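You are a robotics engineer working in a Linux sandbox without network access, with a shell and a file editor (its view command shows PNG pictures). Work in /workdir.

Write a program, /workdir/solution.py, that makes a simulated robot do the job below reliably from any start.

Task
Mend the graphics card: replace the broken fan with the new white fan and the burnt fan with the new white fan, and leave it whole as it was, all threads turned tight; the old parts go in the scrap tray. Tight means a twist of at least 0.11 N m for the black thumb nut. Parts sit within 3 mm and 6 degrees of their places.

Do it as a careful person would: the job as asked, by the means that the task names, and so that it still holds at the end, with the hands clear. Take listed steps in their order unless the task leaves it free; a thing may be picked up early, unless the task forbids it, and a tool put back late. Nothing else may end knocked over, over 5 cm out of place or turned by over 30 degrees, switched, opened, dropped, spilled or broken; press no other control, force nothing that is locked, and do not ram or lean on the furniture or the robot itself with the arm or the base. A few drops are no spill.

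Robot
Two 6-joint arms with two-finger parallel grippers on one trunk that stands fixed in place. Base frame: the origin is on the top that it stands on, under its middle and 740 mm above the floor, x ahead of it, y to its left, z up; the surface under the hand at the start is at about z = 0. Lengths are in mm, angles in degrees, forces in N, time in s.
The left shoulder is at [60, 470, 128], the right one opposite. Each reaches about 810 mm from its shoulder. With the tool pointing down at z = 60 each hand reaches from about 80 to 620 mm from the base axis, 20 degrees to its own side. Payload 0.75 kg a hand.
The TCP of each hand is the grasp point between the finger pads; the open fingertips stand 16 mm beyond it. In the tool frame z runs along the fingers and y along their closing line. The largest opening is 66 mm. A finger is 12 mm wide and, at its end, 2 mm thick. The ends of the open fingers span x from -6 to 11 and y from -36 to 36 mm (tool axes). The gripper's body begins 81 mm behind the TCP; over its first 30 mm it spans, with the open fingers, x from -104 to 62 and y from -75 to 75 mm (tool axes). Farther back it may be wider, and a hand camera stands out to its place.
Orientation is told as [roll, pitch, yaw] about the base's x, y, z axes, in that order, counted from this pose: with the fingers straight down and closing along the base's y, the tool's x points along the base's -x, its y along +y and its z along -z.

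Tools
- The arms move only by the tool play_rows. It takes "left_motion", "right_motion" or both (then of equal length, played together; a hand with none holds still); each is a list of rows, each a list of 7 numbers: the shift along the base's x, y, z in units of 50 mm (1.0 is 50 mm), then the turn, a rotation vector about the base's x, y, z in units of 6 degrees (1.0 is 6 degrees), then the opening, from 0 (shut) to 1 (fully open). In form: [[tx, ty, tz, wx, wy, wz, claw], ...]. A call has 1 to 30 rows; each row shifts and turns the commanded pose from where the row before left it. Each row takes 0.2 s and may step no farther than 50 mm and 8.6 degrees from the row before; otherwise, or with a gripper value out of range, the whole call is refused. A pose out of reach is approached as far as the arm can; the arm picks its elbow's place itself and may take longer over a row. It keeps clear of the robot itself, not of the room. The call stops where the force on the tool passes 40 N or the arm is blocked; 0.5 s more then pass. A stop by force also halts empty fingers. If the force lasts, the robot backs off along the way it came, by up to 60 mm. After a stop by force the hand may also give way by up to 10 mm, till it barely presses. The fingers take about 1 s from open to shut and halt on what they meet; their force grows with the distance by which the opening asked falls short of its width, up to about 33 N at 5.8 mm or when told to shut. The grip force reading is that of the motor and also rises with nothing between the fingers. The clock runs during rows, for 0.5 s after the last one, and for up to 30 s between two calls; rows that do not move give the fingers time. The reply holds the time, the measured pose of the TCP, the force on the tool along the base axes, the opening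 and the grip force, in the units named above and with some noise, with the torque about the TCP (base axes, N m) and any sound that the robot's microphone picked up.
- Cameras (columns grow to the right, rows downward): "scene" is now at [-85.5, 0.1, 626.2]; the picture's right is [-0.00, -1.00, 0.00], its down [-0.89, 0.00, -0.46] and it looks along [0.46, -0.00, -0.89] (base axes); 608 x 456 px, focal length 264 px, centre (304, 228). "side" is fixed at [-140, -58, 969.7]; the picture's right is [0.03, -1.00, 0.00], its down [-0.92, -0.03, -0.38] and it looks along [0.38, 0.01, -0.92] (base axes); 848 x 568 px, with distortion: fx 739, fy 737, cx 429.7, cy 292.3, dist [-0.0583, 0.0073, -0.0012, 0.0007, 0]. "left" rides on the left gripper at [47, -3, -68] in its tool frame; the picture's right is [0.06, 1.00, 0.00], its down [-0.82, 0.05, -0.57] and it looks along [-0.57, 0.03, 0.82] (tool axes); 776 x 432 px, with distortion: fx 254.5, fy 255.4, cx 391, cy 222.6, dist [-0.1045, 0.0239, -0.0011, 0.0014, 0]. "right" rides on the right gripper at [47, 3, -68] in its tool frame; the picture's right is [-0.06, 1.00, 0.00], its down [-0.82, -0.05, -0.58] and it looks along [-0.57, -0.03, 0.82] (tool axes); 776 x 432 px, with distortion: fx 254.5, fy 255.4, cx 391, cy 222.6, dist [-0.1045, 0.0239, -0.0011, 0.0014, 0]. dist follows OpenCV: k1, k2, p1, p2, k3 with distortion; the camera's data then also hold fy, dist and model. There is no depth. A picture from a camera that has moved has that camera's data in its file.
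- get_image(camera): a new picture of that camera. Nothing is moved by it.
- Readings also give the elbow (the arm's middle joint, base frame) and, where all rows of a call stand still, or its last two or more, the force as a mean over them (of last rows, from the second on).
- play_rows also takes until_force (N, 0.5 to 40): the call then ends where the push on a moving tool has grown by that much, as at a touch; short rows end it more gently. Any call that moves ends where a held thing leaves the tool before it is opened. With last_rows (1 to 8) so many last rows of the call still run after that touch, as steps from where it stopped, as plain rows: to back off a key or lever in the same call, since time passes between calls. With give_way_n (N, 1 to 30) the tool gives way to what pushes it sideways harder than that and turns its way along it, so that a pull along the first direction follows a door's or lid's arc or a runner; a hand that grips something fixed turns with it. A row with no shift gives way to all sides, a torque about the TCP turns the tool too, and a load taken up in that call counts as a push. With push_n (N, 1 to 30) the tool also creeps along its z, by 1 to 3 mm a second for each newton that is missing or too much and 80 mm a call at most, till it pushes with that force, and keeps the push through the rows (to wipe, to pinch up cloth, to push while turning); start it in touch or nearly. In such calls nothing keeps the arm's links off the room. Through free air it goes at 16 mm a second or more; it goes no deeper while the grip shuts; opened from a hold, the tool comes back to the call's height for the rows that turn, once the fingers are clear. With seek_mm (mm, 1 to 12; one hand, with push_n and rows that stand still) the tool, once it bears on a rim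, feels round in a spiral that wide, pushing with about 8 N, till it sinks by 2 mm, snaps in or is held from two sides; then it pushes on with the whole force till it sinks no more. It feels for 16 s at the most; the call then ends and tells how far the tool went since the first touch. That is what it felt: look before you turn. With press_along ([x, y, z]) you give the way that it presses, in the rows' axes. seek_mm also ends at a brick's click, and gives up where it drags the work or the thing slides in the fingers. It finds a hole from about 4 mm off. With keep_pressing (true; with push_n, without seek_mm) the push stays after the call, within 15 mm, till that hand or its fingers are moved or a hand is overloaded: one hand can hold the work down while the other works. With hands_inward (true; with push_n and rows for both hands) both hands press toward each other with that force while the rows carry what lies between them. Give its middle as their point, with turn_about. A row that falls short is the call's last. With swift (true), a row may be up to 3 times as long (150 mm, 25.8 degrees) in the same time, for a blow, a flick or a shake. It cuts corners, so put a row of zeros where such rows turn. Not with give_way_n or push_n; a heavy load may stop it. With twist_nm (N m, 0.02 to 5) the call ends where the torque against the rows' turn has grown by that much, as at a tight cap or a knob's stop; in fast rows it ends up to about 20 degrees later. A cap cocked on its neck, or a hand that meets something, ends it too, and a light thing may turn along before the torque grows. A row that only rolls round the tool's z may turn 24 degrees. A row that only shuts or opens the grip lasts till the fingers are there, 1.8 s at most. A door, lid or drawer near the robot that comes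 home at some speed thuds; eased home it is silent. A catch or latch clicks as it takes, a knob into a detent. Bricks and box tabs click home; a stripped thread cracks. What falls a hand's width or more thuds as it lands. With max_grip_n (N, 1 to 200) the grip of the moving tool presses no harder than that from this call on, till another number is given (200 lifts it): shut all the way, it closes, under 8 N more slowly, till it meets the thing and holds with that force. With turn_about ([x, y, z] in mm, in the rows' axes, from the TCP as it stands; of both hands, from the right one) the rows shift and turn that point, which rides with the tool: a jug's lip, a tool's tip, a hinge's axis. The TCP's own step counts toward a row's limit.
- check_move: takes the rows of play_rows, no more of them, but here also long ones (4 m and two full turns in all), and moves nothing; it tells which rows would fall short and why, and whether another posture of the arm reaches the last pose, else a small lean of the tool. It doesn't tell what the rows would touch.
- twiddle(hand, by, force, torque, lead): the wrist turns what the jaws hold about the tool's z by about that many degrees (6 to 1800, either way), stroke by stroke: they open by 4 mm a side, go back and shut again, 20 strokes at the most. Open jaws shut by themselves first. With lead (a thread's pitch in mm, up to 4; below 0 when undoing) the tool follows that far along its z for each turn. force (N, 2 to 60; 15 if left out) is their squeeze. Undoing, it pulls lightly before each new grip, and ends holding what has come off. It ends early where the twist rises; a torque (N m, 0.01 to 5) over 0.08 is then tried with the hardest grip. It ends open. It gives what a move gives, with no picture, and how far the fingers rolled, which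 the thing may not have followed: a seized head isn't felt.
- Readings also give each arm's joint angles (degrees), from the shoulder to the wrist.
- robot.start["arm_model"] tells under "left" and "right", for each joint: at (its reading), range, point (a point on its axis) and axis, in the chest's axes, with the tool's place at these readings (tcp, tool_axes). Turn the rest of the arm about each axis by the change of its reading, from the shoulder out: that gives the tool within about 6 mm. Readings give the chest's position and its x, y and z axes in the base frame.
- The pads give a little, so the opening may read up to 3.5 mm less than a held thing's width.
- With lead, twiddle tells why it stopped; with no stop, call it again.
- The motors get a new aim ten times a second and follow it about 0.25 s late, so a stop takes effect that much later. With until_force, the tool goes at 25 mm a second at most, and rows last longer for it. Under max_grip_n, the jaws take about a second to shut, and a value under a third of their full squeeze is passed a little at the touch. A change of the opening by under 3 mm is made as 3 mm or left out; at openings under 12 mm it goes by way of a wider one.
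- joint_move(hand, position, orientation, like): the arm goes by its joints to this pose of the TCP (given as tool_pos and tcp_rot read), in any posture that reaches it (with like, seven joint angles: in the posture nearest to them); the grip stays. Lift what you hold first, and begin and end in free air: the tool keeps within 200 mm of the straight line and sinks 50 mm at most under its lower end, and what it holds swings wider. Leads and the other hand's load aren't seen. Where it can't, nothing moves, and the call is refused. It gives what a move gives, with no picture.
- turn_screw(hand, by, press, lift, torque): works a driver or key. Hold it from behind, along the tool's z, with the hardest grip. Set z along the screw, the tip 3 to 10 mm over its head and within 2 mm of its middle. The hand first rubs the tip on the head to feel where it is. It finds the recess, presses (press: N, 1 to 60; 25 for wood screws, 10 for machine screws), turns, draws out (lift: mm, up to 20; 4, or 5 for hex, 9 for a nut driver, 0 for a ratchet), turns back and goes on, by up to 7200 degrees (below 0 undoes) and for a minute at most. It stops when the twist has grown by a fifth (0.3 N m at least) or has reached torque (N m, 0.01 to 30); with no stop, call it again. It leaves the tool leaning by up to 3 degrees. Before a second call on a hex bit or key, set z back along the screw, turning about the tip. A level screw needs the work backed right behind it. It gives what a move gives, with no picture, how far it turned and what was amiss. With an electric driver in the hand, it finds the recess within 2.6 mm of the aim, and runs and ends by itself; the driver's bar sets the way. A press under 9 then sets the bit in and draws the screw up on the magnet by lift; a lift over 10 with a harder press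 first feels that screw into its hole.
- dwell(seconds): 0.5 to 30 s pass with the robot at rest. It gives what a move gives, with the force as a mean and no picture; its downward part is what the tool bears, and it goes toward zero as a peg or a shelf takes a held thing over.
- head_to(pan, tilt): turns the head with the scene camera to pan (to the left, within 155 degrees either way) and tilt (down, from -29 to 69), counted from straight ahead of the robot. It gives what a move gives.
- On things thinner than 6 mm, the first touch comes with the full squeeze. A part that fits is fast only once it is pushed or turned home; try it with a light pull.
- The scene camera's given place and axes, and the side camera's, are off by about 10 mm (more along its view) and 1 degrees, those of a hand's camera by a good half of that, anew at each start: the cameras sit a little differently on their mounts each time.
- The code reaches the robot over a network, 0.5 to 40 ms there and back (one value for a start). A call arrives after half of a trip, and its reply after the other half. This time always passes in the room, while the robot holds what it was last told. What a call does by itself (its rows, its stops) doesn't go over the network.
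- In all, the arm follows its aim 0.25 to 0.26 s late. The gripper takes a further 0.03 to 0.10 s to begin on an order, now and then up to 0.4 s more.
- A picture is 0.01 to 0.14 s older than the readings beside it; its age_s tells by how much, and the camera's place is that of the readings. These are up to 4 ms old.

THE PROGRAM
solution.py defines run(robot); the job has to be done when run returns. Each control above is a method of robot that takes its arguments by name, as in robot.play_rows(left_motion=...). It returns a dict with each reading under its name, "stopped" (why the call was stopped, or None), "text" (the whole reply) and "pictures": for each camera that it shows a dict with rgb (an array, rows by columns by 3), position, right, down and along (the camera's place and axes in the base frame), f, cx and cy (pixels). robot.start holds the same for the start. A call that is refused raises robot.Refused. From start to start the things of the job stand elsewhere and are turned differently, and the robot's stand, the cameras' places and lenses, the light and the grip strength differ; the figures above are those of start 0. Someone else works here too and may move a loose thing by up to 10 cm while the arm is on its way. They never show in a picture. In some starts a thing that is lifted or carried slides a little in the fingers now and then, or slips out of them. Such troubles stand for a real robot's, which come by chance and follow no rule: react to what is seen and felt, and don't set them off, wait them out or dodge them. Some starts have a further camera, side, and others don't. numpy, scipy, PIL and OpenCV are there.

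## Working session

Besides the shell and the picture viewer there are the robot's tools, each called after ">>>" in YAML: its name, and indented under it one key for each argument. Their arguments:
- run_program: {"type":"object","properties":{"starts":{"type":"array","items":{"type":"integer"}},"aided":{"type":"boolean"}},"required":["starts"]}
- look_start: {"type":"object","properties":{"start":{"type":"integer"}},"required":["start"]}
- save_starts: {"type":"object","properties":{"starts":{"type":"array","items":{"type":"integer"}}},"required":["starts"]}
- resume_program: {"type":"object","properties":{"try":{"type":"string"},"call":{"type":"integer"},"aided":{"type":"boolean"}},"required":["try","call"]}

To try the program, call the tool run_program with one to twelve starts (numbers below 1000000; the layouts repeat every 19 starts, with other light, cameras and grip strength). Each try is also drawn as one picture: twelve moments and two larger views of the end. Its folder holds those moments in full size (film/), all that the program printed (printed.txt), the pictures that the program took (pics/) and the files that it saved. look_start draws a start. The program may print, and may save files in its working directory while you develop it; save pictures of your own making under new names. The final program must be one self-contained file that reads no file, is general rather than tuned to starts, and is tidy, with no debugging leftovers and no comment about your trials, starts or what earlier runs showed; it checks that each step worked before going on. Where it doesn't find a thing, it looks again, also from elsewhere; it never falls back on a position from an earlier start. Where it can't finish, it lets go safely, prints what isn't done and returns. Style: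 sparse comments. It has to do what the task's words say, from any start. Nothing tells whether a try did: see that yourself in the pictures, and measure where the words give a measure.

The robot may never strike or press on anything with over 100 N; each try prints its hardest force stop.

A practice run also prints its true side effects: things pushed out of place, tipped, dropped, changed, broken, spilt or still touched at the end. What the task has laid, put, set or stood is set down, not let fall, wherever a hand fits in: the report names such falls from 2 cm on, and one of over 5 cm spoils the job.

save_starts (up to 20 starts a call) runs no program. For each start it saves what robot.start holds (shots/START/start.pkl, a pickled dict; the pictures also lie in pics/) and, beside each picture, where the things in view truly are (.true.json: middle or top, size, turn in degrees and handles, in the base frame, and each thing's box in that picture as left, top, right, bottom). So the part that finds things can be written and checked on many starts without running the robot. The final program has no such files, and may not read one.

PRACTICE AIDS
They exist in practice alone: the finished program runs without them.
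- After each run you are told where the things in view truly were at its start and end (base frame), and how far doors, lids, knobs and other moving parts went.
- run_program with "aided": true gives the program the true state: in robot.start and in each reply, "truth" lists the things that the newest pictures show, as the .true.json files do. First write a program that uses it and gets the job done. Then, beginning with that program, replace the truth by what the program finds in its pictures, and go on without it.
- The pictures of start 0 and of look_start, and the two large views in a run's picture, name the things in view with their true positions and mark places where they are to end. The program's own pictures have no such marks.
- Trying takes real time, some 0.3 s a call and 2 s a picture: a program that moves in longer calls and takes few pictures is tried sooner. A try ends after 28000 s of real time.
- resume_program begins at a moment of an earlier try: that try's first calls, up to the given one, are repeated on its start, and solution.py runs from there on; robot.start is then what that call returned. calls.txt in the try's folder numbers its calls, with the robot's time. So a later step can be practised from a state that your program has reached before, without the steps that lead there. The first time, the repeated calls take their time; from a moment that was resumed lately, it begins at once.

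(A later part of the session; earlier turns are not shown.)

```bash
cd /workdir && sed -n 285,530p solution.py
```

```text
# ---------------------------------------------------------------- the things

def band(distance, inner, outer):
    """Template: 1 inside a shape and -1 in a band round it."""
    return 1. * (distance < 0) - ((distance > inner) & (distance < outer))


def screw_edges(view, fans):
    E = np.vstack([ring([x, y, 12], 1.9, 1, 10) for x in (-20.5, 20.5) for y in (-20.5, 20.5)])
    return view.rgb.mean(2), np.vstack([moved(T, E) for T in fans])


def screw_template(x, y):
    return 1. * (np.hypot(abs(x) - 20.5, abs(y) - 20.5) < 1.2)


class Thing:
    """near and far: patterns for a hand's camera and the head's, as (height, radius, evidence, template).

    home is a part's pose in the card's frame, and like_turn the angle between its possible grips.
    """
    period, like_turn, step, turn_step, turn_limit = 180, 180, 2., 2, 25
    spread, fallen_spread = (20, 20, 1.5, .3, .3, 10), (20, 20, 20, 10, 10, 10)
    starts, reaches = [(0, 0)], (12, 8, 5, 3, 2)
    least, least_share, likeness, in_sight = 50, .7, .55, .25
    play, reaches_held, least_held, share_held = (3, .5, 3, .7, 5, .7), (10, 6, 3, 2), 40, .6
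    faces, attitudes, heights = (False, True), [np.eye(4)], []
    pad, room, shifts, scrap, fell_from, arm = 3, 14, [0], False, 0, None

    def __init__(self, name, home=None, seated=True):
        self.name, self.home, self.seated = name, home, seated and home is not None
        self.T, self.fallen, self.overturned, self.handled, self.failed_grips = None, False, False, False, []

    @property
    def far(self):
        return self.near

    def edges_held(self, view, X):
        return self.edges(view, X)

    def trust(self, view, X):
        return .2 if self.overturned else 1

    def turns(self, limit):
        n = int(min(limit, self.period / 2) / self.turn_step)
        return np.arange(-n, n + 1) * self.turn_step

    def grip(self, yaw, pitch=0, shift=0, rise=0):
        """The tool's pose in the thing's frame when it holds the thing."""
        return flat(0, 0, 0, yaw) @ down([shift, 0, self.grip_z + rise + abs(pitch) / 25], 0, pitch) @ flat(-self.pad, 0, -TIP)

    def lose(self, T):
        self.T, self.seated, self.fallen, self.fell_from = flat(*T[:2, 3], 0, heading(T)), False, True, T[2, 3]

    def landings(self):
        """Rounds of guesses at a fallen thing's height and tilt: flat, then propped up; or aloft in the other hand."""
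        if slant(self.T) > 60:
            return [[self.T @ flat(0, 0, z) for z in (-12, 0, 12)]]
        tilts = [rot(angle * axis) for angle in (14, 28) for axis in ring(0, 1, n=8)[:, :3]]
        return [[pose(R, [*self.T[:2, 3], z]) @ flat(0, 0, 0, heading(self.T)) for R in turns for z in heights]
                for turns, heights in (([np.eye(3)], range(0, 76, 12)), (tilts, (4, 14, 54, 66)))]


class Shroud(Thing):
    size, width, grip_z = (108, 29, 9), 58, 1.8
    shifts, attitudes = [0, -30, 30, -60, 60, -90, 90], [twist([0, 0, 0, lean, 0, 0]) for lean in (0, -20, 20)]
    near = (9, 125, lambda rgb, step: redness(rgb),
            lambda x, y: band(np.maximum(box(x, y, 107, 28), 23 - np.hypot(np.minimum(abs(x), abs(abs(x) - 58)), y)), 3, 12))

    def edges(self, view, X):
        z = 2.5 if self.overturned else 9
        E = np.vstack([line([s * 108, a, z], [s * 108, a + 13, z], [s, 0, 0]) for s in (-1, 1) for a in (-25, 12)]
                      + [ring([x, 0, z], 22, -1) for x in SEATS])
        sides = silhouette(X, 108, 29, 9, 4)
        return [(view.rgb @ RED, np.vstack([sides[sides[:, 7] != 0], E[facing(X, E) < 3]]))]

    def trust(self, view, X):
        """Overturned, it shows the shaded insides of its walls as grooves."""
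        grooved = False
        for side in (-1, 1):
            rgb, seen = view.read(X, np.array([[-90, -85, -32, -26, 26, 32, 85, 90]]).T, side * np.arange(17, 31), 9)
            red = (rgb @ RED)[seen.all(1)].sum(0)
            banks = np.minimum(np.maximum.accumulate(red), np.maximum.accumulate(red[::-1])[::-1])
            grooved |= (banks - red).max() > .06 * red.max()
        return 1 if grooved == self.overturned else .2


class Fan(Thing):
    """Seen by the four screws in its top or, when overturned, by its outline and struts."""
    size, width, grip_z, shifts = (25, 25, 12), 50, 3.5, [0, -14, 14]
    period, like_turn, turn_limit, in_sight = 90, 90, 45, .6
    spread = (20, 20, 4, 1.5, 1.5, 10)
    reaches_held, least_held = (8, 5, 3, 2), 18
    least = property(lambda self: 40 if self.overturned else 24)
    least_share = property(lambda self: .8 if self.overturned else .7)
    likeness = property(lambda self: .4 if self.scrap else .6)
    step = property(lambda self: 1.5 if self.overturned else .7)
    turn_step = property(lambda self: 6 if self.overturned else 3)
    reaches = property(lambda self: (8, 6, 4, 3, 2, 2) if self.overturned else (4, 3, 2, 2))

    @property
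    def near(self):
        if not self.overturned:
            return 12, 32, dotness, screw_template
        return (12, 46, lambda rgb, step: -brightness(rgb),
                lambda x, y: band(box(x, y, 24, 24), 4, 9) * (np.hypot(x, y) > 22) - (not self.scrap) * (np.hypot(x, y) < 19))

    @property
    def far(self):
        if not self.scrap:
            return 12, 30, lambda rgb, step: np.log(rgb.min(-1) + 15) / 1.5, lambda x, y: band(np.hypot(x, y) - 13, 9, 14)
        return 8, 46, lambda rgb, step: -brightness(rgb), lambda x, y: band(np.hypot(x, y) - 27, 10, 18) * (np.hypot(x, y) > 12)

    def edges(self, view, X):
        if not self.overturned:
            return [screw_edges(view, [np.eye(4)])]
        strut = np.vstack([line([2.5, s * 1.5, 12], [17.5, s * 1.5, 12], [0, s, 0], 2.5) for s in (-1, 1)])
        struts = [moved(flat(0, 0, 0, angle), strut) for angle in range(0, 360, 90) if not self.scrap]
        return [(-40 * brightness(view.rgb), np.vstack([silhouette(X, *self.size, 2), *struts]))]


def around(view, X, radii, z):
    a = np.radians(np.arange(0, 360, 5.))
    r = np.array(radii, float)[:, None]
    return (a,) + view.read(X, r * np.cos(a), r * np.sin(a), z)


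def printed(view, X):
    """Whether the place lies on white paper, such as the leaflet with its pictures of parts."""
    blue = blueness(view.rgb)
    bench = np.median(view.rgb[blue > np.median(blue)].min(-1))
    return (around(view, X, [50, 70, 90], 0)[1].min(-1) > 2 * bench).mean() > .35


def hub_colour(view, X):
    return np.median(around(view, X, [7.5], 11.5)[1][0], 0)


def blade_phase(view, X):
    """Direction of one of the seven blades, in the fan's frame."""
    a, rgb, _ = around(view, X, [13, 15, 17, 19], 7)
    light = np.clip(rgb.mean(-1) / np.percentile(rgb.mean(-1), 50), 0, 1).mean(0)
    return np.degrees(np.angle((light * np.exp(7j * a)).sum())) / 7


class Nut(Thing):
    """A knurled head on a narrower neck. Half overturned, it lies on its side with the head toward x."""
    size, width, faces, leans = (9, 9, 18), 18, (0, .5, 1), (33, -42)
    period, step, room, turned = 0, 1., 13, 0
    reaches, least, likeness = (5, 3, 2, 2), 18, .85
    play, reaches_held, least_held, share_held = (2, .3, 2, .3, 5, .3), (8, 5, 3, 2), 8, .45
    near = (13, 22, lambda rgb, step: -brightness(rgb), lambda x, y: band(np.hypot(x, y) - 8, 6, 12))
    lying = property(lambda self: self.overturned == .5)
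    least_share = property(lambda self: .66 if self.fallen else .6)
    like_turn = property(lambda self: 90 if self.lying else 15)
    pad = property(lambda self: 3 if self.overturned else 0)
    grip_z = property(lambda self: 3.5 if self.overturned else 6.5)
    spread = property(lambda self: (20, 20, 2, .05, .05, 20 if self.lying else .05))
    fallen_spread = property(lambda self: (20, 20, 8, *self.spread[3:]))
    attitudes = property(lambda self: [flat(0, 0, 0, yaw) for yaw in range(0, 360, 30 if self.lying else 360)])

    @property
    def starts(self):
        return [(0, 0), *ring(0, 4.5, n=6)[:, :2], *ring(0, 9, n=12)[:, :2]][:7 if self.lying else None]

    def landings(self):
        return [[flat(*self.T[:2, 3], z) for z in (0, 66)]]

    def edges(self, view, X):
        """Those points of its rims and flanks past which the camera has a free view."""
        body = twist([0, 0, 9, 0, 180 * self.overturned, 0]) @ flat(0, 0, -9)
        eye, E = inv(X @ body)[:3, 3], []
        for radius, low, high in ((7, 0, 6), (8.8, 6, 18)):
            E += [ring([0, 0, z], radius) + np.eye(9)[8] * sign for z, sign in ((low, -1), (high, 1))]
            aside = np.arccos(radius / max(radius, np.hypot(*eye[:2])))
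            E += [moved(flat(0, 0, 0, np.degrees(np.arctan2(eye[1], eye[0]) + angle)),
                        line([radius, 0, low], [radius, 0, high], [1, 0, 0], 1.5)) for angle in (-aside, aside)]
        E = np.vstack(E)
        beside = E[:, :3] + .12 * E[:, 6:]
        rays = (beside - eye) / np.linalg.norm(beside - eye, axis=1)[:, None]
        x, y, z = (beside + np.arange(-20, 20, .4)[:, None, None] * rays).T
        hidden = ((np.hypot(x, y) < np.where(z < 6, 7, 8.8)) & (abs(z - 9) < 9)).any(1)
        return [(view.blackness, moved(body, E[~hidden]))]

    def edges_held(self, view, X):
        """Where the top is glossy its outline fades, but the bore stands out."""
        return self.edges(view, X) + [(-view.rgb.mean(2), ring([0, 0, 18], 2.6, n=16))] * (not self.overturned)

    def trust(self, view, X):
        """How black it is just inside its outline, against just outside."""
        uv, across, _ = view.normals(X, self.edges(view, X)[0][1])
        contrast = sample(view.blackness, (uv - 1.2 * across)[None]) - sample(view.blackness, (uv + 1.2 * across)[None])
        return max(.01, np.clip(contrast, -30, 30).mean()) ** 2 / len(uv)


class Tray(Thing):
    size = (85, 55, 28)
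    reaches = (24, 12, 8, 5, 3, 2)
    near = (14, 122, lambda rgb, step: redness(rgb), lambda x, y: band(box(x, y, 82, 52), 8, 20))

    def edges(self, view, X):
        return [(100 * redness(view.rgb), silhouette(X, *self.size, 8))]


class Card(Thing):
    """The card in its clamp, seen by its shroud or, when that is off, by the fans in their seats."""
    size = (145, 60, 81)
    spread, heights = (20, 20, .1, .03, .03, 10), (-9, -6, -3, 3, 6, 9)

    def __init__(self):
        super().__init__('graphics card')
        self.shroud = Shroud('shroud', flat(0, 0, SHROUD_Z))
        self.nuts = [Nut('thumb nut', flat(x, 0, NUT_Z)) for x in STUDS]
        self.fans = [Fan('fan', flat(x, 0, SEAT_Z)) for x in SEATS]

    parts = property(lambda self: [self.shroud, *self.nuts, *self.fans])
    seats = property(lambda self: [fan.home for fan in self.fans if fan.seated])
    covered = property(lambda self: self.shroud.seated)
    step = property(lambda self: 2. if self.covered else .8)
    turn_step = property(lambda self: 2 if self.covered else 1)
    reaches = property(lambda self: (16, 10, 6, 3, 2) if self.covered else (4, 3, 2, 2))
    least = property(lambda self: 40 if self.covered else 30)
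    likeness = property(lambda self: .55 if self.covered else .8)

    @property
    def near(self):
        if self.covered:
            return (NUT_Z,) + Shroud.near[1:]
        return SEAT_Z + 12, 86, dotness, lambda x, y: sum(screw_template(x - seat[0, 3], y) for seat in self.seats)

    @property
    def far(self):
        if self.covered:
            return self.near
        return (SEAT_Z, 140, lambda rgb, step: ramp(-blueness(rgb), -.1, -.02) - redness(rgb),
                lambda x, y: band(box(x, y, 105, 26), 16, 30))

    def edges(self, view, X):
        if self.covered:
            return [(channel, moved(self.shroud.home, E)) for channel, E in self.shroud.edges(view, X @ self.shroud.home)]
        side = line([-2.4, 5, 60], [2.4, 5, 60], [0, 1, 0], 1.2)
        E = np.vstack([moved(flat(x, 0, 0, a), side) for x in STUDS for a in range(0, 360, 60)])
        brass = view.rgb @ np.float32([.5, .5, -1])
        return [screw_edges(view, self.seats), (brass, E[facing(X, E) < 0])]
```

```bash
cd /workdir && cat runs/111_start239/printed.txt; echo ------; cat runs/111_start242/printed.txt; echo -----; cat runs/111_start237/printed.txt; ls runs/111_start239/film runs/111_start242/film; tail -5 runs/111_start242/calls.txt
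```

```text
scrap_fan: the hand does not get to its place
put_on_shroud: the shroud slipped out of the fingers
The graphics card is mended.
------
take_off_shroud: the shroud slipped out of the fingers
take_off_shroud: the shroud is not to be seen
take_off_shroud: the shroud is not to be seen
take_off_shroud: the shroud is not to be seen
take_off_shroud: the shroud is not to be seen
take_off_shroud: the shroud is not to be seen
take_off_shroud: the shroud is not to be seen
take_off_shroud: the shroud is not to be seen
Not done: take off the shroud; put the broken fan in the scrap tray; fit a new fan for the broken one; put the burnt fan in the scrap tray; fit a new fan for the burnt one; put the shroud back; screw the first thumb nut tight; screw the second thumb nut tight
-----
take_off_nut: something lies under the thumb nut
The graphics card is mended.
runs/111_start239/film:
00_0s.png
01_32s.png
02_73s.png
03_110s.png
04_161s.png
05_225s.png
06_347s.png
07_473s.png
08_600s.png
09_700s.png
10_863s.png
11_968s.png

runs/111_start242/film:
00_0s.png
01_40s.png
02_86s.png
03_136s.png
04_209s.png
05_333s.png
06_565s.png
07_745s.png
08_960s.png
09_1195s.png
10_1433s.png
11_1768s.png
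349 1699.6 s get_image
350 1732.9 s play_rows
351 1733.0 s get_image
352 1763.9 s play_rows
353 1767.8 s play_rows
```

View /workdir/runs/111_start239/film.png

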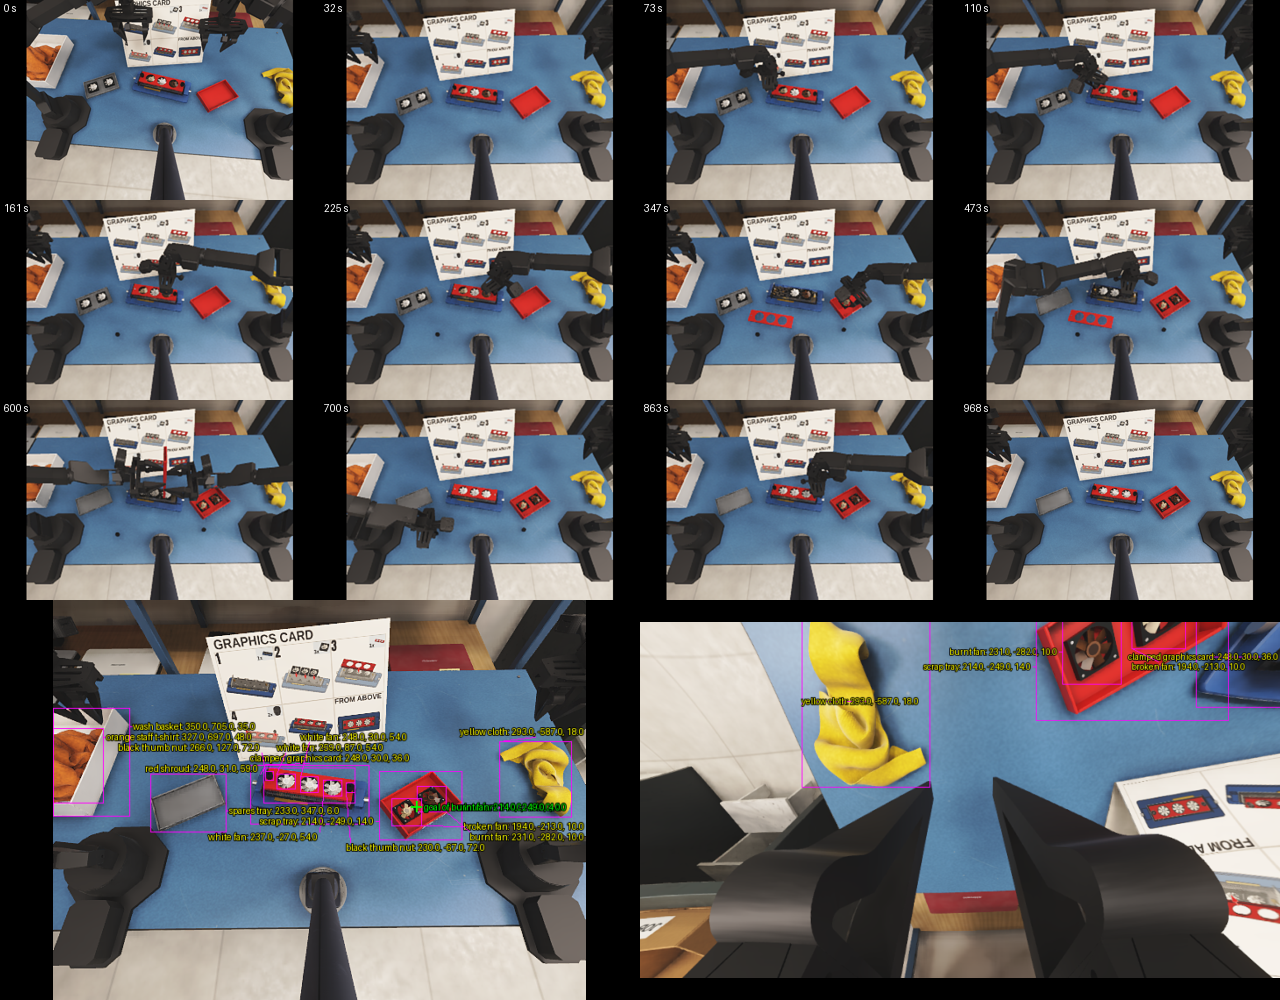

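>>> run_program:
  starts: [248,249,250,251,252,253,254,255,256,257,258,259]
  aided: false

```text
start 248: the program ran to its end; ended at 914 s after 643 calls; force stops 0; side effects: none; picture: runs/112_start248/film.png
truly, at the start (base frame, mm): clamped graphics card middle [255.0, 57.0, 36.0], turned -89.0 degrees; white fan middle [224.0, 405.0, 10.0], turned -110.0 degrees; white fan middle [255.0, 57.0, 54.0], turned -89.0 degrees; white fan middle [195.0, 326.0, 10.0], turned -110.0 degrees; red shroud middle [255.0, 57.0, 59.0], turned -89.0 degrees; black thumb nut middle [254.0, 156.0, 72.0], turned -89.0 degrees; black thumb nut middle [256.0, -42.0, 72.0], turned -89.0 degrees; broken fan middle [255.0, 115.0, 54.0], turned -89.0 degrees; burnt fan middle [256.0, -1.0, 54.0], turned -89.0 degrees; vga scrap top [244.0, -255.0, 4.0], turned -79.0 degrees; graphics card leaflet middle [488.0, 120.0, 133.0], turned -76.0 degrees; scrap tray middle [244.0, -255.0, 14.0], turned -79.0 degrees; spares tray middle [209.0, 365.0, 6.0], turned -110.0 degrees
truly, at the end (base frame, mm): clamped graphics card middle [255.0, 57.0, 36.0], turned -89.0 degrees; white fan middle [254.0, 114.0, 54.0], turned -89.0 degrees; white fan middle [255.0, 57.0, 54.0], turned -89.0 degrees; white fan middle [255.0, -1.0, 54.0], turned -89.0 degrees; red shroud middle [254.0, 3.0, 58.0], turned -89.0 degrees; black thumb nut middle [24.0, 158.0, 8.0], turned -121.0 degrees; black thumb nut middle [161.0, -137.0, 9.0], turned -9.0 degrees; broken fan middle [236.0, -216.0, 10.0], turned -79.0 degrees; burnt fan middle [250.0, -293.0, 10.0], turned -79.0 degrees; vga scrap top [244.0, -255.0, 4.0], turned -79.0 degrees; yellow cloth middle [293.0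, -587.0, 18.0], its own corners [[178.0, -602.0, 2.0], [280.0, -582.0, 1.0], [345.0, -509.0, 6.0], [255.0, -639.0, 2.0]], 22% lying open; spares tray middle [209.0, 365.0, 6.0], turned -110.0 degrees; scrap tray middle [244.0, -255.0, 14.0], turned -79.0 degrees; orange staff t-shirt middle [327.0, 697.0, 48.0], its own corners (two of the hem, then the upper outer ends) [[336.0, 603.0, 8.0], [308.0, 707.0, 6.0], [457.0, 617.0, 16.0], [268.0, 628.0, 5.0]], the middle of its top edge [360.0, 808.0, 8.0], 12% lying open; wash basket middle [350.0, 705.0, 35.0], turned -90.0 degrees; graphics card leaflet middle [488.0, 120.0, 133.0], turned -76.0 degrees
put_on_nut: the thumb nut slipped out of the fingers
put_on_nut: the thumb nut slipped out of the fingers
put_on_nut: the thumb nut is not to be seen
put_on_nut: the thumb nut is not to be seen
put_on_nut: the thumb nut is not to be seen
put_on_nut: the thumb nut is not to be seen
put_on_nut: the thumb nut is not to be seen
put_on_nut: the thumb nut is not to be seen
Not done: screw the first thumb nut tight; screw the second thumb nut tight

start 249: the program ran to its end; ended at 827 s after 653 calls; force stops 0; side effects: none; picture: runs/112_start249/film.png
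truly, at the start (base frame, mm): clamped graphics card middle [220.0, 34.0, 36.0], turned -108.0 degrees; white fan middle [249.0, 402.0, 10.0], turned -119.0 degrees; white fan middle [220.0, 34.0, 54.0], turned -108.0 degrees; white fan middle [209.0, 328.0, 10.0], turned -119.0 degrees; red shroud middle [220.0, 34.0, 59.0], turned -108.0 degrees; black thumb nut middle [250.0, 128.0, 72.0], turned -108.0 degrees; black thumb nut middle [189.0, -61.0, 72.0], turned -108.0 degrees; broken fan middle [237.0, 89.0, 54.0], turned -108.0 degrees; burnt fan middle [202.0, -22.0, 54.0], turned -108.0 degrees; vga scrap top [249.0, -243.0, 4.0], turned -74.0 degrees; graphics card leaflet middle [476.0, 109.0, 133.0], turned -82.0 degrees; scrap tray middle [249.0, -243.0, 14.0], turned -74.0 degrees; spares tray middle [229.0, 365.0, 6.0], turned -119.0 degrees; yellow cloth middle [293.0, -587.0, 18.0], its own corners [[178.0, -602.0, 2.0], [280.0, -582.0, 1.0], [345.0, -509.0, 6.0], [255.0, -639.0, 2.0]], 22% lying open
truly, at the end (base frame, mm): clamped graphics card middle [220.0, 34.0, 36.0], turned -108.0 degrees; white fan middle [237.0, 88.0, 54.0], turned -108.0 degrees; white fan middle [220.0, 34.0, 54.0], turned -108.0 degrees; white fan middle [202.0, -22.0, 54.0], turned -108.0 degrees; red shroud middle [220.0, 33.0, 59.0], turned -108.0 degrees; black thumb nut middle [250.0, 128.0, 72.0], turned -88.0 degrees; black thumb nut middle [189.0, -61.0, 72.0], turned -34.0 degrees; broken fan middle [239.0, -208.0, 10.0], turned -74.0 degrees; burnt fan middle [262.0, -278.0, 10.0], turned -74.0 degrees; vga scrap top [249.0, -243.0, 4.0], turned -73.0 degrees; spares tray middle [229.0, 365.0, 6.0], turned -119.0 degrees; yellow cloth middle [293.0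, -587.0, 18.0], its own corners [[178.0, -602.0, 2.0], [280.0, -582.0, 1.0], [345.0, -509.0, 6.0], [255.0, -639.0, 2.0]], 22% lying open; scrap tray middle [249.0, -243.0, 14.0], turned -73.0 degrees; orange staff t-shirt middle [327.0, 697.0, 48.0], its own corners (two of the hem, then the upper outer ends) [[336.0, 603.0, 8.0], [308.0, 707.0, 6.0], [457.0, 617.0, 16.0], [268.0, 628.0, 5.0]], the middle of its top edge [360.0, 808.0, 8.0], 12% lying open; wash basket middle [350.0, 705.0, 35.0], turned -90.0 degrees; graphics card leaflet middle [476.0, 109.0, 133.0], turned -82.0 degrees
put_on_nut: the thumb nut is not to be seen
The graphics card is mended.

start 250: the program ran to its end; ended at 811 s after 648 calls; force stops 0; side effects: none; picture: runs/112_start250/film.png
truly, at the start (base frame, mm): clamped graphics card middle [221.0, 21.0, 36.0], turned -110.0 degrees; white fan middle [224.0, 326.0, 10.0], turned -98.0 degrees; white fan middle [221.0, 21.0, 54.0], turned -110.0 degrees; white fan middle [211.0, 243.0, 10.0], turned -98.0 degrees; red shroud middle [221.0, 21.0, 59.0], turned -110.0 degrees; black thumb nut middle [255.0, 115.0, 72.0], turned -110.0 degrees; black thumb nut middle [188.0, -72.0, 72.0], turned -110.0 degrees; broken fan middle [241.0, 76.0, 54.0], turned -110.0 degrees; burnt fan middle [202.0, -33.0, 54.0], turned -110.0 degrees; vga scrap top [251.0, -284.0, 4.0], turned -80.0 degrees; graphics card leaflet middle [461.0, 130.0, 133.0], turned -86.0 degrees; scrap tray middle [251.0, -284.0, 14.0], turned -80.0 degrees; spares tray middle [218.0, 285.0, 6.0], turned -98.0 degrees
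truly, at the end (base frame, mm): clamped graphics card middle [221.0, 21.0, 36.0], turned -110.0 degrees; white fan middle [241.0, 76.0, 54.0], turned -110.0 degrees; white fan middle [221.0, 21.0, 54.0], turned -110.0 degrees; white fan middle [202.0, -33.0, 54.0], turned -110.0 degrees; red shroud middle [221.0, 20.0, 59.0], turned -110.0 degrees; black thumb nut middle [254.0, 114.0, 72.0], turned -94.0 degrees; black thumb nut middle [188.0, -72.0, 72.0], turned -49.0 degrees; broken fan middle [247.0, -245.0, 10.0], turned -81.0 degrees; burnt fan middle [260.0, -322.0, 10.0], turned -79.0 degrees; vga scrap top [252.0, -284.0, 4.0], turned -80.0 degrees; yellow cloth middle [293.0, -587.0, 18.0], its own corners [[178.0, -602.0, 2.0], [280.0, -582.0, 1.0], [345.0, -509.0, 6.0], [255.0, -639.0, 2.0]], 22% lying open; scrap tray middle [252.0, -284.0, 14.0], turned -80.0 degrees; spares tray middle [218.0, 285.0, 6.0], turned -98.0 degrees; orange staff t-shirt middle [327.0, 697.0, 48.0], its own corners (two of the hem, then the upper outer ends) [[336.0, 603.0, 8.0], [308.0, 707.0, 6.0], [457.0, 617.0, 16.0], [268.0, 628.0, 5.0]], the middle of its top edge [360.0, 808.0, 8.0], 12% lying open; wash basket middle [350.0, 705.0, 35.0], turned -90.0 degrees; graphics card leaflet middle [461.0, 130.0, 133.0], turned -86.0 degrees
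The graphics card is mended.

start 251: the program ran to its end; ended at 782 s after 615 calls; force stops 0; side effects: none; picture: runs/112_start251/film.png
truly, at the start (base frame, mm): clamped graphics card middle [138.0, -31.0, 36.0], turned -90.0 degrees; white fan middle [212.0, 361.0, 10.0], turned -95.0 degrees; white fan middle [138.0, -31.0, 54.0], turned -90.0 degrees; white fan middle [205.0, 277.0, 10.0], turned -95.0 degrees; red shroud middle [138.0, -31.0, 59.0], turned -90.0 degrees; black thumb nut middle [137.0, 68.0, 72.0], turned -90.0 degrees; black thumb nut middle [138.0, -130.0, 72.0], turned -90.0 degrees; broken fan middle [137.0, 27.0, 54.0], turned -90.0 degrees; burnt fan middle [138.0, -89.0, 54.0], turned -90.0 degrees; vga scrap top [207.0, -299.0, 4.0], turned -108.0 degrees; graphics card leaflet middle [400.0, 112.0, 133.0], turned -85.0 degrees; scrap tray middle [207.0, -299.0, 14.0], turned -108.0 degrees; yellow cloth middle [293.0, -637.0, 18.0], its own corners [[178.0, -652.0, 2.0], [280.0, -632.0, 1.0], [345.0, -559.0, 6.0], [255.0, -689.0, 2.0]], 22% lying open; spares tray middle [209.0, 319.0, 6.0], turned -95.0 degrees
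truly, at the end (base frame, mm): clamped graphics card middle [138.0, -31.0, 36.0], turned -90.0 degrees; white fan middle [137.0, 26.0, 54.0], turned -90.0 degrees; white fan middle [138.0, -31.0, 54.0], turned -90.0 degrees; white fan middle [138.0, -89.0, 54.0], turned -90.0 degrees; red shroud middle [138.0, -31.0, 59.0], turned -89.0 degrees; black thumb nut middle [137.0, 68.0, 72.0], turned -37.0 degrees; black thumb nut middle [138.0, -130.0, 72.0], turned 2.0 degrees; broken fan middle [220.0, -260.0, 10.0], turned -108.0 degrees; burnt fan middle [195.0, -337.0, 10.0], turned -108.0 degrees; vga scrap top [207.0, -298.0, 4.0], turned -108.0 degrees; orange staff t-shirt middle [327.0, 647.0, 48.0], its own corners (two of the hem, then the upper outer ends) [[336.0, 553.0, 8.0], [308.0, 657.0, 6.0], [457.0, 567.0, 16.0], [268.0, 578.0, 5.0]], the middle of its top edge [360.0, 758.0, 8.0], 12% lying open; spares tray middle [209.0, 319.0, 6.0], turned -95.0 degrees; scrap tray middle [207.0, -298.0, 14.0], turned -108.0 degrees; yellow cloth middle [293.0, -637.0, 18.0], its own corners [[178.0, -652.0, 2.0], [280.0, -632.0, 1.0], [345.0, -559.0, 6.0], [255.0, -689.0, 2.0]], 22% lying open; wash basket middle [350.0, 655.0, 35.0], turned -90.0 degrees; graphics card leaflet middle [400.0, 112.0, 133.0], turned -85.0 degrees
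The graphics card is mended.

start 252: the program ran to its end; ended at 867 s after 664 calls; force stops 0; side effects: none; picture: runs/112_start252/film.png
truly, at the start (base frame, mm): clamped graphics card middle [158.0, -24.0, 36.0], turned -96.0 degrees; white fan middle [194.0, 311.0, 10.0], turned -96.0 degrees; white fan middle [158.0, -24.0, 54.0], turned -96.0 degrees; white fan middle [203.0, 227.0, 10.0], turned 165.0 degrees; red shroud middle [158.0, -24.0, 59.0], turned -96.0 degrees; black thumb nut middle [168.0, 75.0, 72.0], turned -96.0 degrees; black thumb nut middle [148.0, -122.0, 72.0], turned -96.0 degrees; broken fan middle [164.0, 34.0, 54.0], turned -96.0 degrees; burnt fan middle [152.0, -82.0, 54.0], turned -96.0 degrees; vga scrap top [192.0, -297.0, 4.0], turned -113.0 degrees; graphics card leaflet middle [427.0, 120.0, 133.0], turned -108.0 degrees; scrap tray middle [192.0, -297.0, 14.0], turned -113.0 degrees; spares tray middle [190.0, 269.0, 6.0], turned -96.0 degrees; yellow cloth middle [293.0, -637.0, 18.0], its own corners [[178.0, -652.0, 2.0], [280.0, -632.0, 1.0], [345.0, -559.0, 6.0], [255.0, -689.0, 2.0]], 22% lying open
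truly, at the end (base frame, mm): clamped graphics card middle [158.0, -24.0, 36.0], turned -96.0 degrees; white fan middle [164.0, 34.0, 54.0], turned -96.0 degrees; white fan middle [158.0, -24.0, 54.0], turned -96.0 degrees; white fan middle [152.0, -82.0, 54.0], turned -96.0 degrees; red shroud middle [158.0, -23.0, 59.0], turned -95.0 degrees; black thumb nut middle [167.0, 75.0, 72.0], turned -39.0 degrees; black thumb nut middle [148.0, -122.0, 72.0], turned 0.0 degrees; broken fan middle [208.0, -259.0, 10.0], turned -113.0 degrees; burnt fan middle [178.0, -331.0, 10.0], turned -113.0 degrees; vga scrap top [192.0, -297.0, 4.0], turned -113.0 degrees; orange staff t-shirt middle [327.0, 647.0, 48.0], its own corners (two of the hem, then the upper outer ends) [[336.0, 553.0, 8.0], [308.0, 657.0, 6.0], [457.0, 567.0, 16.0], [268.0, 578.0, 5.0]], the middle of its top edge [360.0, 758.0, 8.0], 12% lying open; scrap tray middle [192.0, -297.0, 14.0], turned -113.0 degrees; yellow cloth middle [293.0, -637.0, 18.0], its own corners [[178.0, -652.0, 2.0], [280.0, -632.0, 1.0], [345.0, -559.0, 6.0], [255.0, -689.0, 2.0]], 22% lying open; wash basket middle [350.0, 655.0, 35.0], turned -90.0 degrees; spares tray middle [190.0, 270.0, 6.0], turned -96.0 degrees; graphics card leaflet middle [427.0, 120.0, 133.0], turned -108.0 degrees
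fit_fan: the new fan is not to be seen
put_on_shroud: the shroud slipped out of the fingers
The graphics card is mended.

start 253: the program ran to its end; ended at 848 s after 660 calls; force stops 0; side effects: none; picture: runs/112_start253/film.png
truly, at the start (base frame, mm): clamped graphics card middle [222.0, -61.0, 36.0], turned -78.0 degrees; white fan middle [208.0, 263.0, 10.0], turned -97.0 degrees; white fan middle [222.0, -61.0, 54.0], turned -78.0 degrees; white fan middle [197.0, 179.0, 10.0], turned -97.0 degrees; red shroud middle [222.0, -61.0, 59.0], turned -78.0 degrees; black thumb nut middle [202.0, 35.0, 72.0], turned -78.0 degrees; black thumb nut middle [242.0, -158.0, 72.0], turned -78.0 degrees; broken fan middle [210.0, -5.0, 54.0], turned -78.0 degrees; burnt fan middle [234.0, -118.0, 54.0], turned -78.0 degrees; vga scrap top [238.0, -354.0, 4.0], turned -69.0 degrees; orange staff t-shirt middle [327.0, 597.0, 48.0], its own corners (two of the hem, then the upper outer ends) [[336.0, 503.0, 8.0], [308.0, 607.0, 6.0], [457.0, 517.0, 16.0], [268.0, 528.0, 5.0]], the middle of its top edge [360.0, 708.0, 8.0], 12% lying open; wash basket middle [350.0, 605.0, 35.0], turned -90.0 degrees; scrap tray middle [238.0, -354.0, 14.0], turned -69.0 degrees; spares tray middle [203.0, 221.0, 6.0], turned -97.0 degrees; yellow cloth middle [293.0, -687.0, 18.0], its own corners [[178.0, -702.0, 2.0], [280.0, -682.0, 1.0], [345.0, -609.0, 6.0], [255.0, -739.0, 2.0]], 22% lying open
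truly, at the end (base frame, mm): clamped graphics card middle [222.0, -61.0, 36.0], turned -78.0 degrees; white fan middle [210.0, -5.0, 54.0], turned -78.0 degrees; white fan middle [222.0, -61.0, 54.0], turned -78.0 degrees; white fan middle [234.0, -118.0, 54.0], turned -78.0 degrees; red shroud middle [222.0, -61.0, 59.0], turned -78.0 degrees; black thumb nut middle [202.0, 35.0, 72.0], turned -23.0 degrees; black thumb nut middle [242.0, -158.0, 72.0], turned 19.0 degrees; broken fan middle [226.0, -314.0, 10.0], turned -69.0 degrees; burnt fan middle [253.0, -390.0, 10.0], turned -69.0 degrees; vga scrap top [239.0, -354.0, 4.0], turned -69.0 degrees; orange staff t-shirt middle [327.0, 597.0, 48.0], its own corners (two of the hem, then the upper outer ends) [[336.0, 503.0, 8.0], [308.0, 607.0, 6.0], [457.0, 517.0, 16.0], [268.0, 528.0, 5.0]], the middle of its top edge [360.0, 708.0, 8.0], 12% lying open; scrap tray middle [239.0, -354.0, 14.0], turned -69.0 degrees; wash basket middle [350.0, 605.0, 35.0], turned -90.0 degrees; yellow cloth middle [293.0, -687.0, 18.0], its own corners [[178.0, -702.0, 2.0], [280.0, -682.0, 1.0], [345.0, -609.0, 6.0], [255.0, -739.0, 2.0]], 22% lying open; spares tray middle [203.0, 221.0, 6.0], turned -97.0 degrees
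fit_fan: the new fan does not lie in its seat
The graphics card is mended.

start 254: the program ran to its end; ended at 762 s after 622 calls; force stops 0; side effects: none; picture: runs/112_start254/film.png
truly, at the start (base frame, mm): clamped graphics card middle [180.0, 147.0, 36.0], turned -113.0 degrees; white fan middle [239.0, 466.0, 10.0], turned -88.0 degrees; white fan middle [180.0, 147.0, 54.0], turned -113.0 degrees; white fan middle [242.0, 382.0, 10.0], turned -88.0 degrees; red shroud middle [180.0, 147.0, 59.0], turned -113.0 degrees; black thumb nut middle [219.0, 238.0, 72.0], turned -113.0 degrees; black thumb nut middle [142.0, 56.0, 72.0], turned -113.0 degrees; broken fan middle [203.0, 200.0, 54.0], turned -113.0 degrees; burnt fan middle [158.0, 93.0, 54.0], turned -113.0 degrees; vga scrap top [182.0, -180.0, 4.0], turned -83.0 degrees; yellow cloth middle [293.0, -487.0, 18.0], its own corners [[178.0, -502.0, 2.0], [280.0, -482.0, 1.0], [345.0, -409.0, 6.0], [255.0, -539.0, 2.0]], 22% lying open; graphics card leaflet middle [450.0, 253.0, 133.0], turned -78.0 degrees; spares tray middle [240.0, 424.0, 6.0], turned -88.0 degrees; scrap tray middle [182.0, -180.0, 14.0], turned -83.0 degrees
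truly, at the end (base frame, mm): clamped graphics card middle [180.0, 147.0, 36.0], turned -113.0 degrees; white fan middle [202.0, 200.0, 54.0], turned -113.0 degrees; white fan middle [180.0, 147.0, 54.0], turned -113.0 degrees; white fan middle [157.0, 93.0, 54.0], turned -113.0 degrees; red shroud middle [179.0, 146.0, 59.0], turned -113.0 degrees; black thumb nut middle [218.0, 238.0, 72.0], turned -92.0 degrees; black thumb nut middle [141.0, 56.0, 72.0], turned -66.0 degrees; broken fan middle [179.0, -150.0, 10.0], turned -84.0 degrees; burnt fan middle [187.0, -220.0, 10.0], turned -84.0 degrees; vga scrap top [182.0, -180.0, 4.0], turned -83.0 degrees; yellow cloth middle [293.0, -487.0, 18.0], its own corners [[178.0, -502.0, 2.0], [280.0, -482.0, 1.0], [345.0, -409.0, 6.0], [255.0, -539.0, 2.0]], 22% lying open; spares tray middle [240.0, 424.0, 6.0], turned -88.0 degrees; graphics card leaflet middle [450.0, 253.0, 133.0], turned -78.0 degrees; scrap tray middle [182.0, -180.0, 14.0], turned -83.0 degrees; orange staff t-shirt middle [327.0, 797.0, 48.0], its own corners (two of the hem, then the upper outer ends) [[336.0, 703.0, 8.0], [308.0, 807.0, 6.0], [457.0, 717.0, 16.0], [268.0, 728.0, 5.0]], the middle of its top edge [360.0, 908.0, 8.0], 12% lying open; wash basket middle [350.0, 805.0, 35.0], turned -90.0 degrees
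The graphics card is mended.

start 255: the program ran to its end; ended at 911 s after 734 calls; force stops 0; side effects: none; picture: runs/112_start255/film.png
truly, at the start (base frame, mm): clamped graphics card middle [223.0, 162.0, 36.0], turned -81.0 degrees; white fan middle [239.0, 488.0, 10.0], turned -27.0 degrees; white fan middle [223.0, 162.0, 54.0], turned -81.0 degrees; white fan middle [226.0, 404.0, 10.0], turned -90.0 degrees; red shroud middle [223.0, 162.0, 59.0], turned -81.0 degrees; black thumb nut middle [208.0, 260.0, 72.0], turned -81.0 degrees; black thumb nut middle [238.0, 64.0, 72.0], turned -81.0 degrees; broken fan middle [214.0, 219.0, 54.0], turned -81.0 degrees; burnt fan middle [232.0, 105.0, 54.0], turned -81.0 degrees; vga scrap top [249.0, -144.0, 4.0], turned -79.0 degrees; yellow cloth middle [293.0, -487.0, 18.0], its own corners [[178.0, -502.0, 2.0], [280.0, -482.0, 1.0], [345.0, -409.0, 6.0], [255.0, -539.0, 2.0]], 22% lying open; spares tray middle [226.0, 446.0, 6.0], turned -90.0 degrees; graphics card leaflet middle [488.0, 141.0, 133.0], turned -102.0 degrees; scrap tray middle [249.0, -144.0, 14.0], turned -79.0 degrees
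truly, at the end (base frame, mm): clamped graphics card middle [223.0, 162.0, 36.0], turned -81.0 degrees; white fan middle [215.0, 219.0, 54.0], turned -81.0 degrees; white fan middle [223.0, 162.0, 54.0], turned -81.0 degrees; white fan middle [232.0, 105.0, 54.0], turned -82.0 degrees; red shroud middle [223.0, 161.0, 59.0], turned -81.0 degrees; black thumb nut middle [208.0, 260.0, 72.0], turned -27.0 degrees; black thumb nut middle [238.0, 64.0, 72.0], turned -24.0 degrees; broken fan middle [240.0, -110.0, 10.0], turned -79.0 degrees; burnt fan middle [255.0, -180.0, 10.0], turned -79.0 degrees; vga scrap top [249.0, -144.0, 4.0], turned -79.0 degrees; yellow cloth middle [293.0, -487.0, 18.0], its own corners [[178.0, -502.0, 2.0], [280.0, -482.0, 1.0], [345.0, -409.0, 6.0], [255.0, -539.0, 2.0]], 22% lying open; spares tray middle [227.0, 446.0, 6.0], turned -90.0 degrees; graphics card leaflet middle [488.0, 141.0, 133.0], turned -102.0 degrees; scrap tray middle [249.0, -144.0, 14.0], turned -79.0 degrees; orange staff t-shirt middle [327.0, 797.0, 48.0], its own corners (two of the hem, then the upper outer ends) [[336.0, 703.0, 8.0], [308.0, 807.0, 6.0], [457.0, 717.0, 16.0], [268.0, 728.0, 5.0]], the middle of its top edge [360.0, 908.0, 8.0], 12% lying open; wash basket middle [350.0, 805.0, 35.0], turned -90.0 degrees
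fit_fan: the new fan does not lie in its seat
The graphics card is mended.

start 256: the program ran to its end; ended at 784 s after 616 calls; force stops 0; side effects: none; picture: runs/112_start256/film.png
truly, at the start (base frame, mm): clamped graphics card middle [215.0, -56.0, 36.0], turned -83.0 degrees; white fan middle [182.0, 294.0, 10.0], turned -88.0 degrees; white fan middle [215.0, -56.0, 54.0], turned -83.0 degrees; white fan middle [184.0, 210.0, 10.0], turned -88.0 degrees; red shroud middle [215.0, -56.0, 59.0], turned -83.0 degrees; black thumb nut middle [203.0, 42.0, 72.0], turned -83.0 degrees; black thumb nut middle [226.0, -154.0, 72.0], turned -83.0 degrees; broken fan middle [208.0, 2.0, 54.0], turned -83.0 degrees; burnt fan middle [221.0, -113.0, 54.0], turned -83.0 degrees; vga scrap top [250.0, -376.0, 4.0], turned -62.0 degrees; graphics card leaflet middle [490.0, -44.0, 133.0], turned -89.0 degrees; scrap tray middle [250.0, -376.0, 14.0], turned -62.0 degrees; spares tray middle [183.0, 252.0, 6.0], turned -88.0 degrees; yellow cloth middle [293.0, -687.0, 18.0], its own corners [[178.0, -702.0, 2.0], [280.0, -682.0, 1.0], [345.0, -609.0, 6.0], [255.0, -739.0, 2.0]], 22% lying open
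truly, at the end (base frame, mm): clamped graphics card middle [214.0, -56.0, 36.0], turned -83.0 degrees; white fan middle [208.0, 2.0, 54.0], turned -84.0 degrees; white fan middle [214.0, -56.0, 54.0], turned -83.0 degrees; white fan middle [221.0, -114.0, 54.0], turned -84.0 degrees; red shroud middle [214.0, -55.0, 59.0], turned -83.0 degrees; black thumb nut middle [203.0, 42.0, 72.0], turned -26.0 degrees; black thumb nut middle [226.0, -154.0, 72.0], turned 21.0 degrees; broken fan middle [234.0, -343.0, 10.0], turned -62.0 degrees; burnt fan middle [267.0, -409.0, 10.0], turned 118.0 degrees; vga scrap top [251.0, -376.0, 4.0], turned -62.0 degrees; orange staff t-shirt middle [327.0, 597.0, 48.0], its own corners (two of the hem, then the upper outer ends) [[336.0, 503.0, 8.0], [308.0, 607.0, 6.0], [457.0, 517.0, 16.0], [268.0, 528.0, 5.0]], the middle of its top edge [360.0, 708.0, 8.0], 12% lying open; scrap tray middle [251.0, -376.0, 14.0], turned -62.0 degrees; wash basket middle [350.0, 605.0, 35.0], turned -90.0 degrees; spares tray middle [183.0, 252.0, 6.0], turned -88.0 degrees; yellow cloth middle [293.0, -687.0, 18.0], its own corners [[178.0, -702.0, 2.0], [280.0, -682.0, 1.0], [345.0, -609.0, 6.0], [255.0, -739.0, 2.0]], 22% lying open
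The graphics card is mended.

start 257: the program ran to its end; ended at 913 s after 744 calls; force stops 0; side effects: none; picture: runs/112_start257/film.png
truly, at the start (base frame, mm): clamped graphics card middle [170.0, 123.0, 36.0], turned -103.0 degrees; white fan middle [254.0, 428.0, 10.0], turned 154.0 degrees; white fan middle [170.0, 123.0, 54.0], turned -103.0 degrees; white fan middle [201.0, 365.0, 10.0], turned -120.0 degrees; red shroud middle [170.0, 123.0, 59.0], turned -103.0 degrees; black thumb nut middle [194.0, 219.0, 72.0], turned -103.0 degrees; black thumb nut middle [147.0, 27.0, 72.0], turned -103.0 degrees; broken fan middle [184.0, 179.0, 54.0], turned -103.0 degrees; burnt fan middle [157.0, 67.0, 54.0], turned -103.0 degrees; vga scrap top [234.0, -152.0, 4.0], turned -57.0 degrees; yellow cloth middle [293.0, -487.0, 18.0], its own corners [[178.0, -502.0, 2.0], [280.0, -482.0, 1.0], [345.0, -409.0, 6.0], [255.0, -539.0, 2.0]], 22% lying open; spares tray middle [222.0, 401.0, 6.0], turned -120.0 degrees; graphics card leaflet middle [465.0, 155.0, 133.0], turned -83.0 degrees; scrap tray middle [234.0, -152.0, 14.0], turned -57.0 degrees
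truly, at the end (base frame, mm): clamped graphics card middle [170.0, 123.0, 36.0], turned -103.0 degrees; white fan middle [184.0, 179.0, 54.0], turned -103.0 degrees; white fan middle [170.0, 123.0, 54.0], turned -103.0 degrees; white fan middle [157.0, 66.0, 54.0], turned -104.0 degrees; red shroud middle [171.0, 122.0, 59.0], turned -103.0 degrees; black thumb nut middle [194.0, 219.0, 72.0], turned -88.0 degrees; black thumb nut middle [147.0, 27.0, 72.0], turned -61.0 degrees; broken fan middle [216.0, -123.0, 10.0], turned -57.0 degrees; burnt fan middle [259.0, -181.0, 10.0], turned -57.0 degrees; vga scrap top [234.0, -152.0, 4.0], turned -57.0 degrees; yellow cloth middle [293.0, -487.0, 18.0], its own corners [[178.0, -502.0, 2.0], [280.0, -482.0, 1.0], [345.0, -409.0, 6.0], [255.0, -539.0, 2.0]], 22% lying open; spares tray middle [222.0, 401.0, 6.0], turned -120.0 degrees; graphics card leaflet middle [465.0, 155.0, 133.0], turned -83.0 degrees; scrap tray middle [234.0, -152.0, 14.0], turned -57.0 degrees; orange staff t-shirt middle [327.0, 797.0, 48.0], its own corners (two of the hem, then the upper outer ends) [[336.0, 703.0, 8.0], [308.0, 807.0, 6.0], [457.0, 717.0, 16.0], [268.0, 728.0, 5.0]], the middle of its top edge [360.0, 908.0, 8.0], 12% lying open; wash basket middle [350.0, 805.0, 35.0], turned -90.0 degrees
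scrap_fan: the fingers meet something beside the burnt fan
put_on_shroud: the shroud slipped out of the fingers
put_on_nut: the fingers did not close on the thumb nut
The graphics card is mended.

start 258: the program ran to its end; ended at 826 s after 670 calls; force stops 0; side effects: none; picture: runs/112_start258/film.png
truly, at the start (base frame, mm): clamped graphics card middle [248.0, 30.0, 36.0], turned -101.0 degrees; white fan middle [214.0, 385.0, 10.0], turned -64.0 degrees; white fan middle [248.0, 30.0, 54.0], turned -101.0 degrees; white fan middle [251.0, 310.0, 10.0], turned -64.0 degrees; red shroud middle [248.0, 30.0, 59.0], turned -101.0 degrees; black thumb nut middle [266.0, 127.0, 72.0], turned -101.0 degrees; black thumb nut middle [230.0, -68.0, 72.0], turned -101.0 degrees; broken fan middle [259.0, 87.0, 54.0], turned -101.0 degrees; burnt fan middle [237.0, -27.0, 54.0], turned -101.0 degrees; vga scrap top [214.0, -249.0, 4.0], turned -60.0 degrees; graphics card leaflet middle [485.0, 36.0, 133.0], turned -81.0 degrees; scrap tray middle [214.0, -249.0, 14.0], turned -60.0 degrees; spares tray middle [233.0, 347.0, 6.0], turned -64.0 degrees; yellow cloth middle [293.0, -587.0, 18.0], its own corners [[178.0, -602.0, 2.0], [280.0, -582.0, 1.0], [345.0, -509.0, 6.0], [255.0, -639.0, 2.0]], 22% lying open
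truly, at the end (base frame, mm): clamped graphics card middle [248.0, 30.0, 36.0], turned -101.0 degrees; white fan middle [259.0, 87.0, 54.0], turned -101.0 degrees; white fan middle [248.0, 30.0, 54.0], turned -101.0 degrees; white fan middle [237.0, -27.0, 54.0], turned -101.0 degrees; red shroud middle [248.0, 29.0, 59.0], turned -101.0 degrees; black thumb nut middle [266.0, 127.0, 72.0], turned -79.0 degrees; black thumb nut middle [230.0, -67.0, 72.0], turned -3.0 degrees; broken fan middle [197.0, -216.0, 10.0], turned -61.0 degrees; burnt fan middle [234.0, -282.0, 10.0], turned -60.0 degrees; vga scrap top [214.0, -249.0, 4.0], turned -60.0 degrees; yellow cloth middle [293.0, -587.0, 18.0], its own corners [[178.0, -602.0, 2.0], [280.0, -582.0, 1.0], [345.0, -509.0, 6.0], [255.0, -639.0, 2.0]], 22% lying open; spares tray middle [233.0, 347.0, 6.0], turned -64.0 degrees; scrap tray middle [214.0, -249.0, 14.0], turned -60.0 degrees; orange staff t-shirt middle [327.0, 697.0, 48.0], its own corners (two of the hem, then the upper outer ends) [[336.0, 603.0, 8.0], [308.0, 707.0, 6.0], [457.0, 617.0, 16.0], [268.0, 628.0, 5.0]], the middle of its top edge [360.0, 808.0, 8.0], 12% lying open; wash basket middle [350.0, 705.0, 35.0], turned -90.0 degrees
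The graphics card is mended.

start 259: the program ran to its end; ended at 813 s after 657 calls; force stops 0; side effects: none; picture: runs/112_start259/film.png
truly, at the start (base frame, mm): clamped graphics card middle [158.0, 28.0, 36.0], turned -94.0 degrees; white fan middle [187.0, 343.0, 10.0], turned -91.0 degrees; white fan middle [158.0, 28.0, 54.0], turned -94.0 degrees; white fan middle [186.0, 259.0, 10.0], turned -91.0 degrees; red shroud middle [158.0, 28.0, 59.0], turned -94.0 degrees; black thumb nut middle [164.0, 127.0, 72.0], turned -94.0 degrees; black thumb nut middle [151.0, -71.0, 72.0], turned -94.0 degrees; broken fan middle [162.0, 86.0, 54.0], turned -94.0 degrees; burnt fan middle [154.0, -30.0, 54.0], turned -94.0 degrees; vga scrap top [216.0, -259.0, 4.0], turned -69.0 degrees; graphics card leaflet middle [427.0, 95.0, 133.0], turned -72.0 degrees; scrap tray middle [216.0, -259.0, 14.0], turned -69.0 degrees; spares tray middle [186.0, 301.0, 6.0], turned -91.0 degrees; yellow cloth middle [293.0, -587.0, 18.0], its own corners [[178.0, -602.0, 2.0], [280.0, -582.0, 1.0], [345.0, -509.0, 6.0], [255.0, -639.0, 2.0]], 22% lying open
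truly, at the end (base frame, mm): clamped graphics card middle [157.0, 28.0, 36.0], turned -94.0 degrees; white fan middle [161.0, 86.0, 54.0], turned -94.0 degrees; white fan middle [157.0, 28.0, 54.0], turned -94.0 degrees; white fan middle [154.0, -30.0, 54.0], turned -94.0 degrees; red shroud middle [157.0, 27.0, 59.0], turned -94.0 degrees; black thumb nut middle [164.0, 127.0, 72.0], turned -69.0 degrees; black thumb nut middle [151.0, -71.0, 72.0], turned -8.0 degrees; broken fan middle [203.0, -221.0, 10.0], turned -69.0 degrees; burnt fan middle [233.0, -293.0, 10.0], turned -69.0 degrees; vga scrap top [216.0, -258.0, 4.0], turned -69.0 degrees; yellow cloth middle [293.0, -587.0, 18.0], its own corners [[178.0, -602.0, 2.0], [280.0, -582.0, 1.0], [345.0, -509.0, 6.0], [255.0, -639.0, 2.0]], 22% lying open; spares tray middle [186.0, 301.0, 6.0], turned -91.0 degrees; scrap tray middle [216.0, -258.0, 14.0], turned -69.0 degrees; orange staff t-shirt middle [327.0, 697.0, 48.0], its own corners (two of the hem, then the upper outer ends) [[336.0, 603.0, 8.0], [308.0, 707.0, 6.0], [457.0, 617.0, 16.0], [268.0, 628.0, 5.0]], the middle of its top edge [360.0, 808.0, 8.0], 12% lying open; wash basket middle [350.0, 705.0, 35.0], turned -90.0 degrees; graphics card leaflet middle [427.0, 95.0, 133.0], turned -72.0 degrees
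The graphics card is mended.
```

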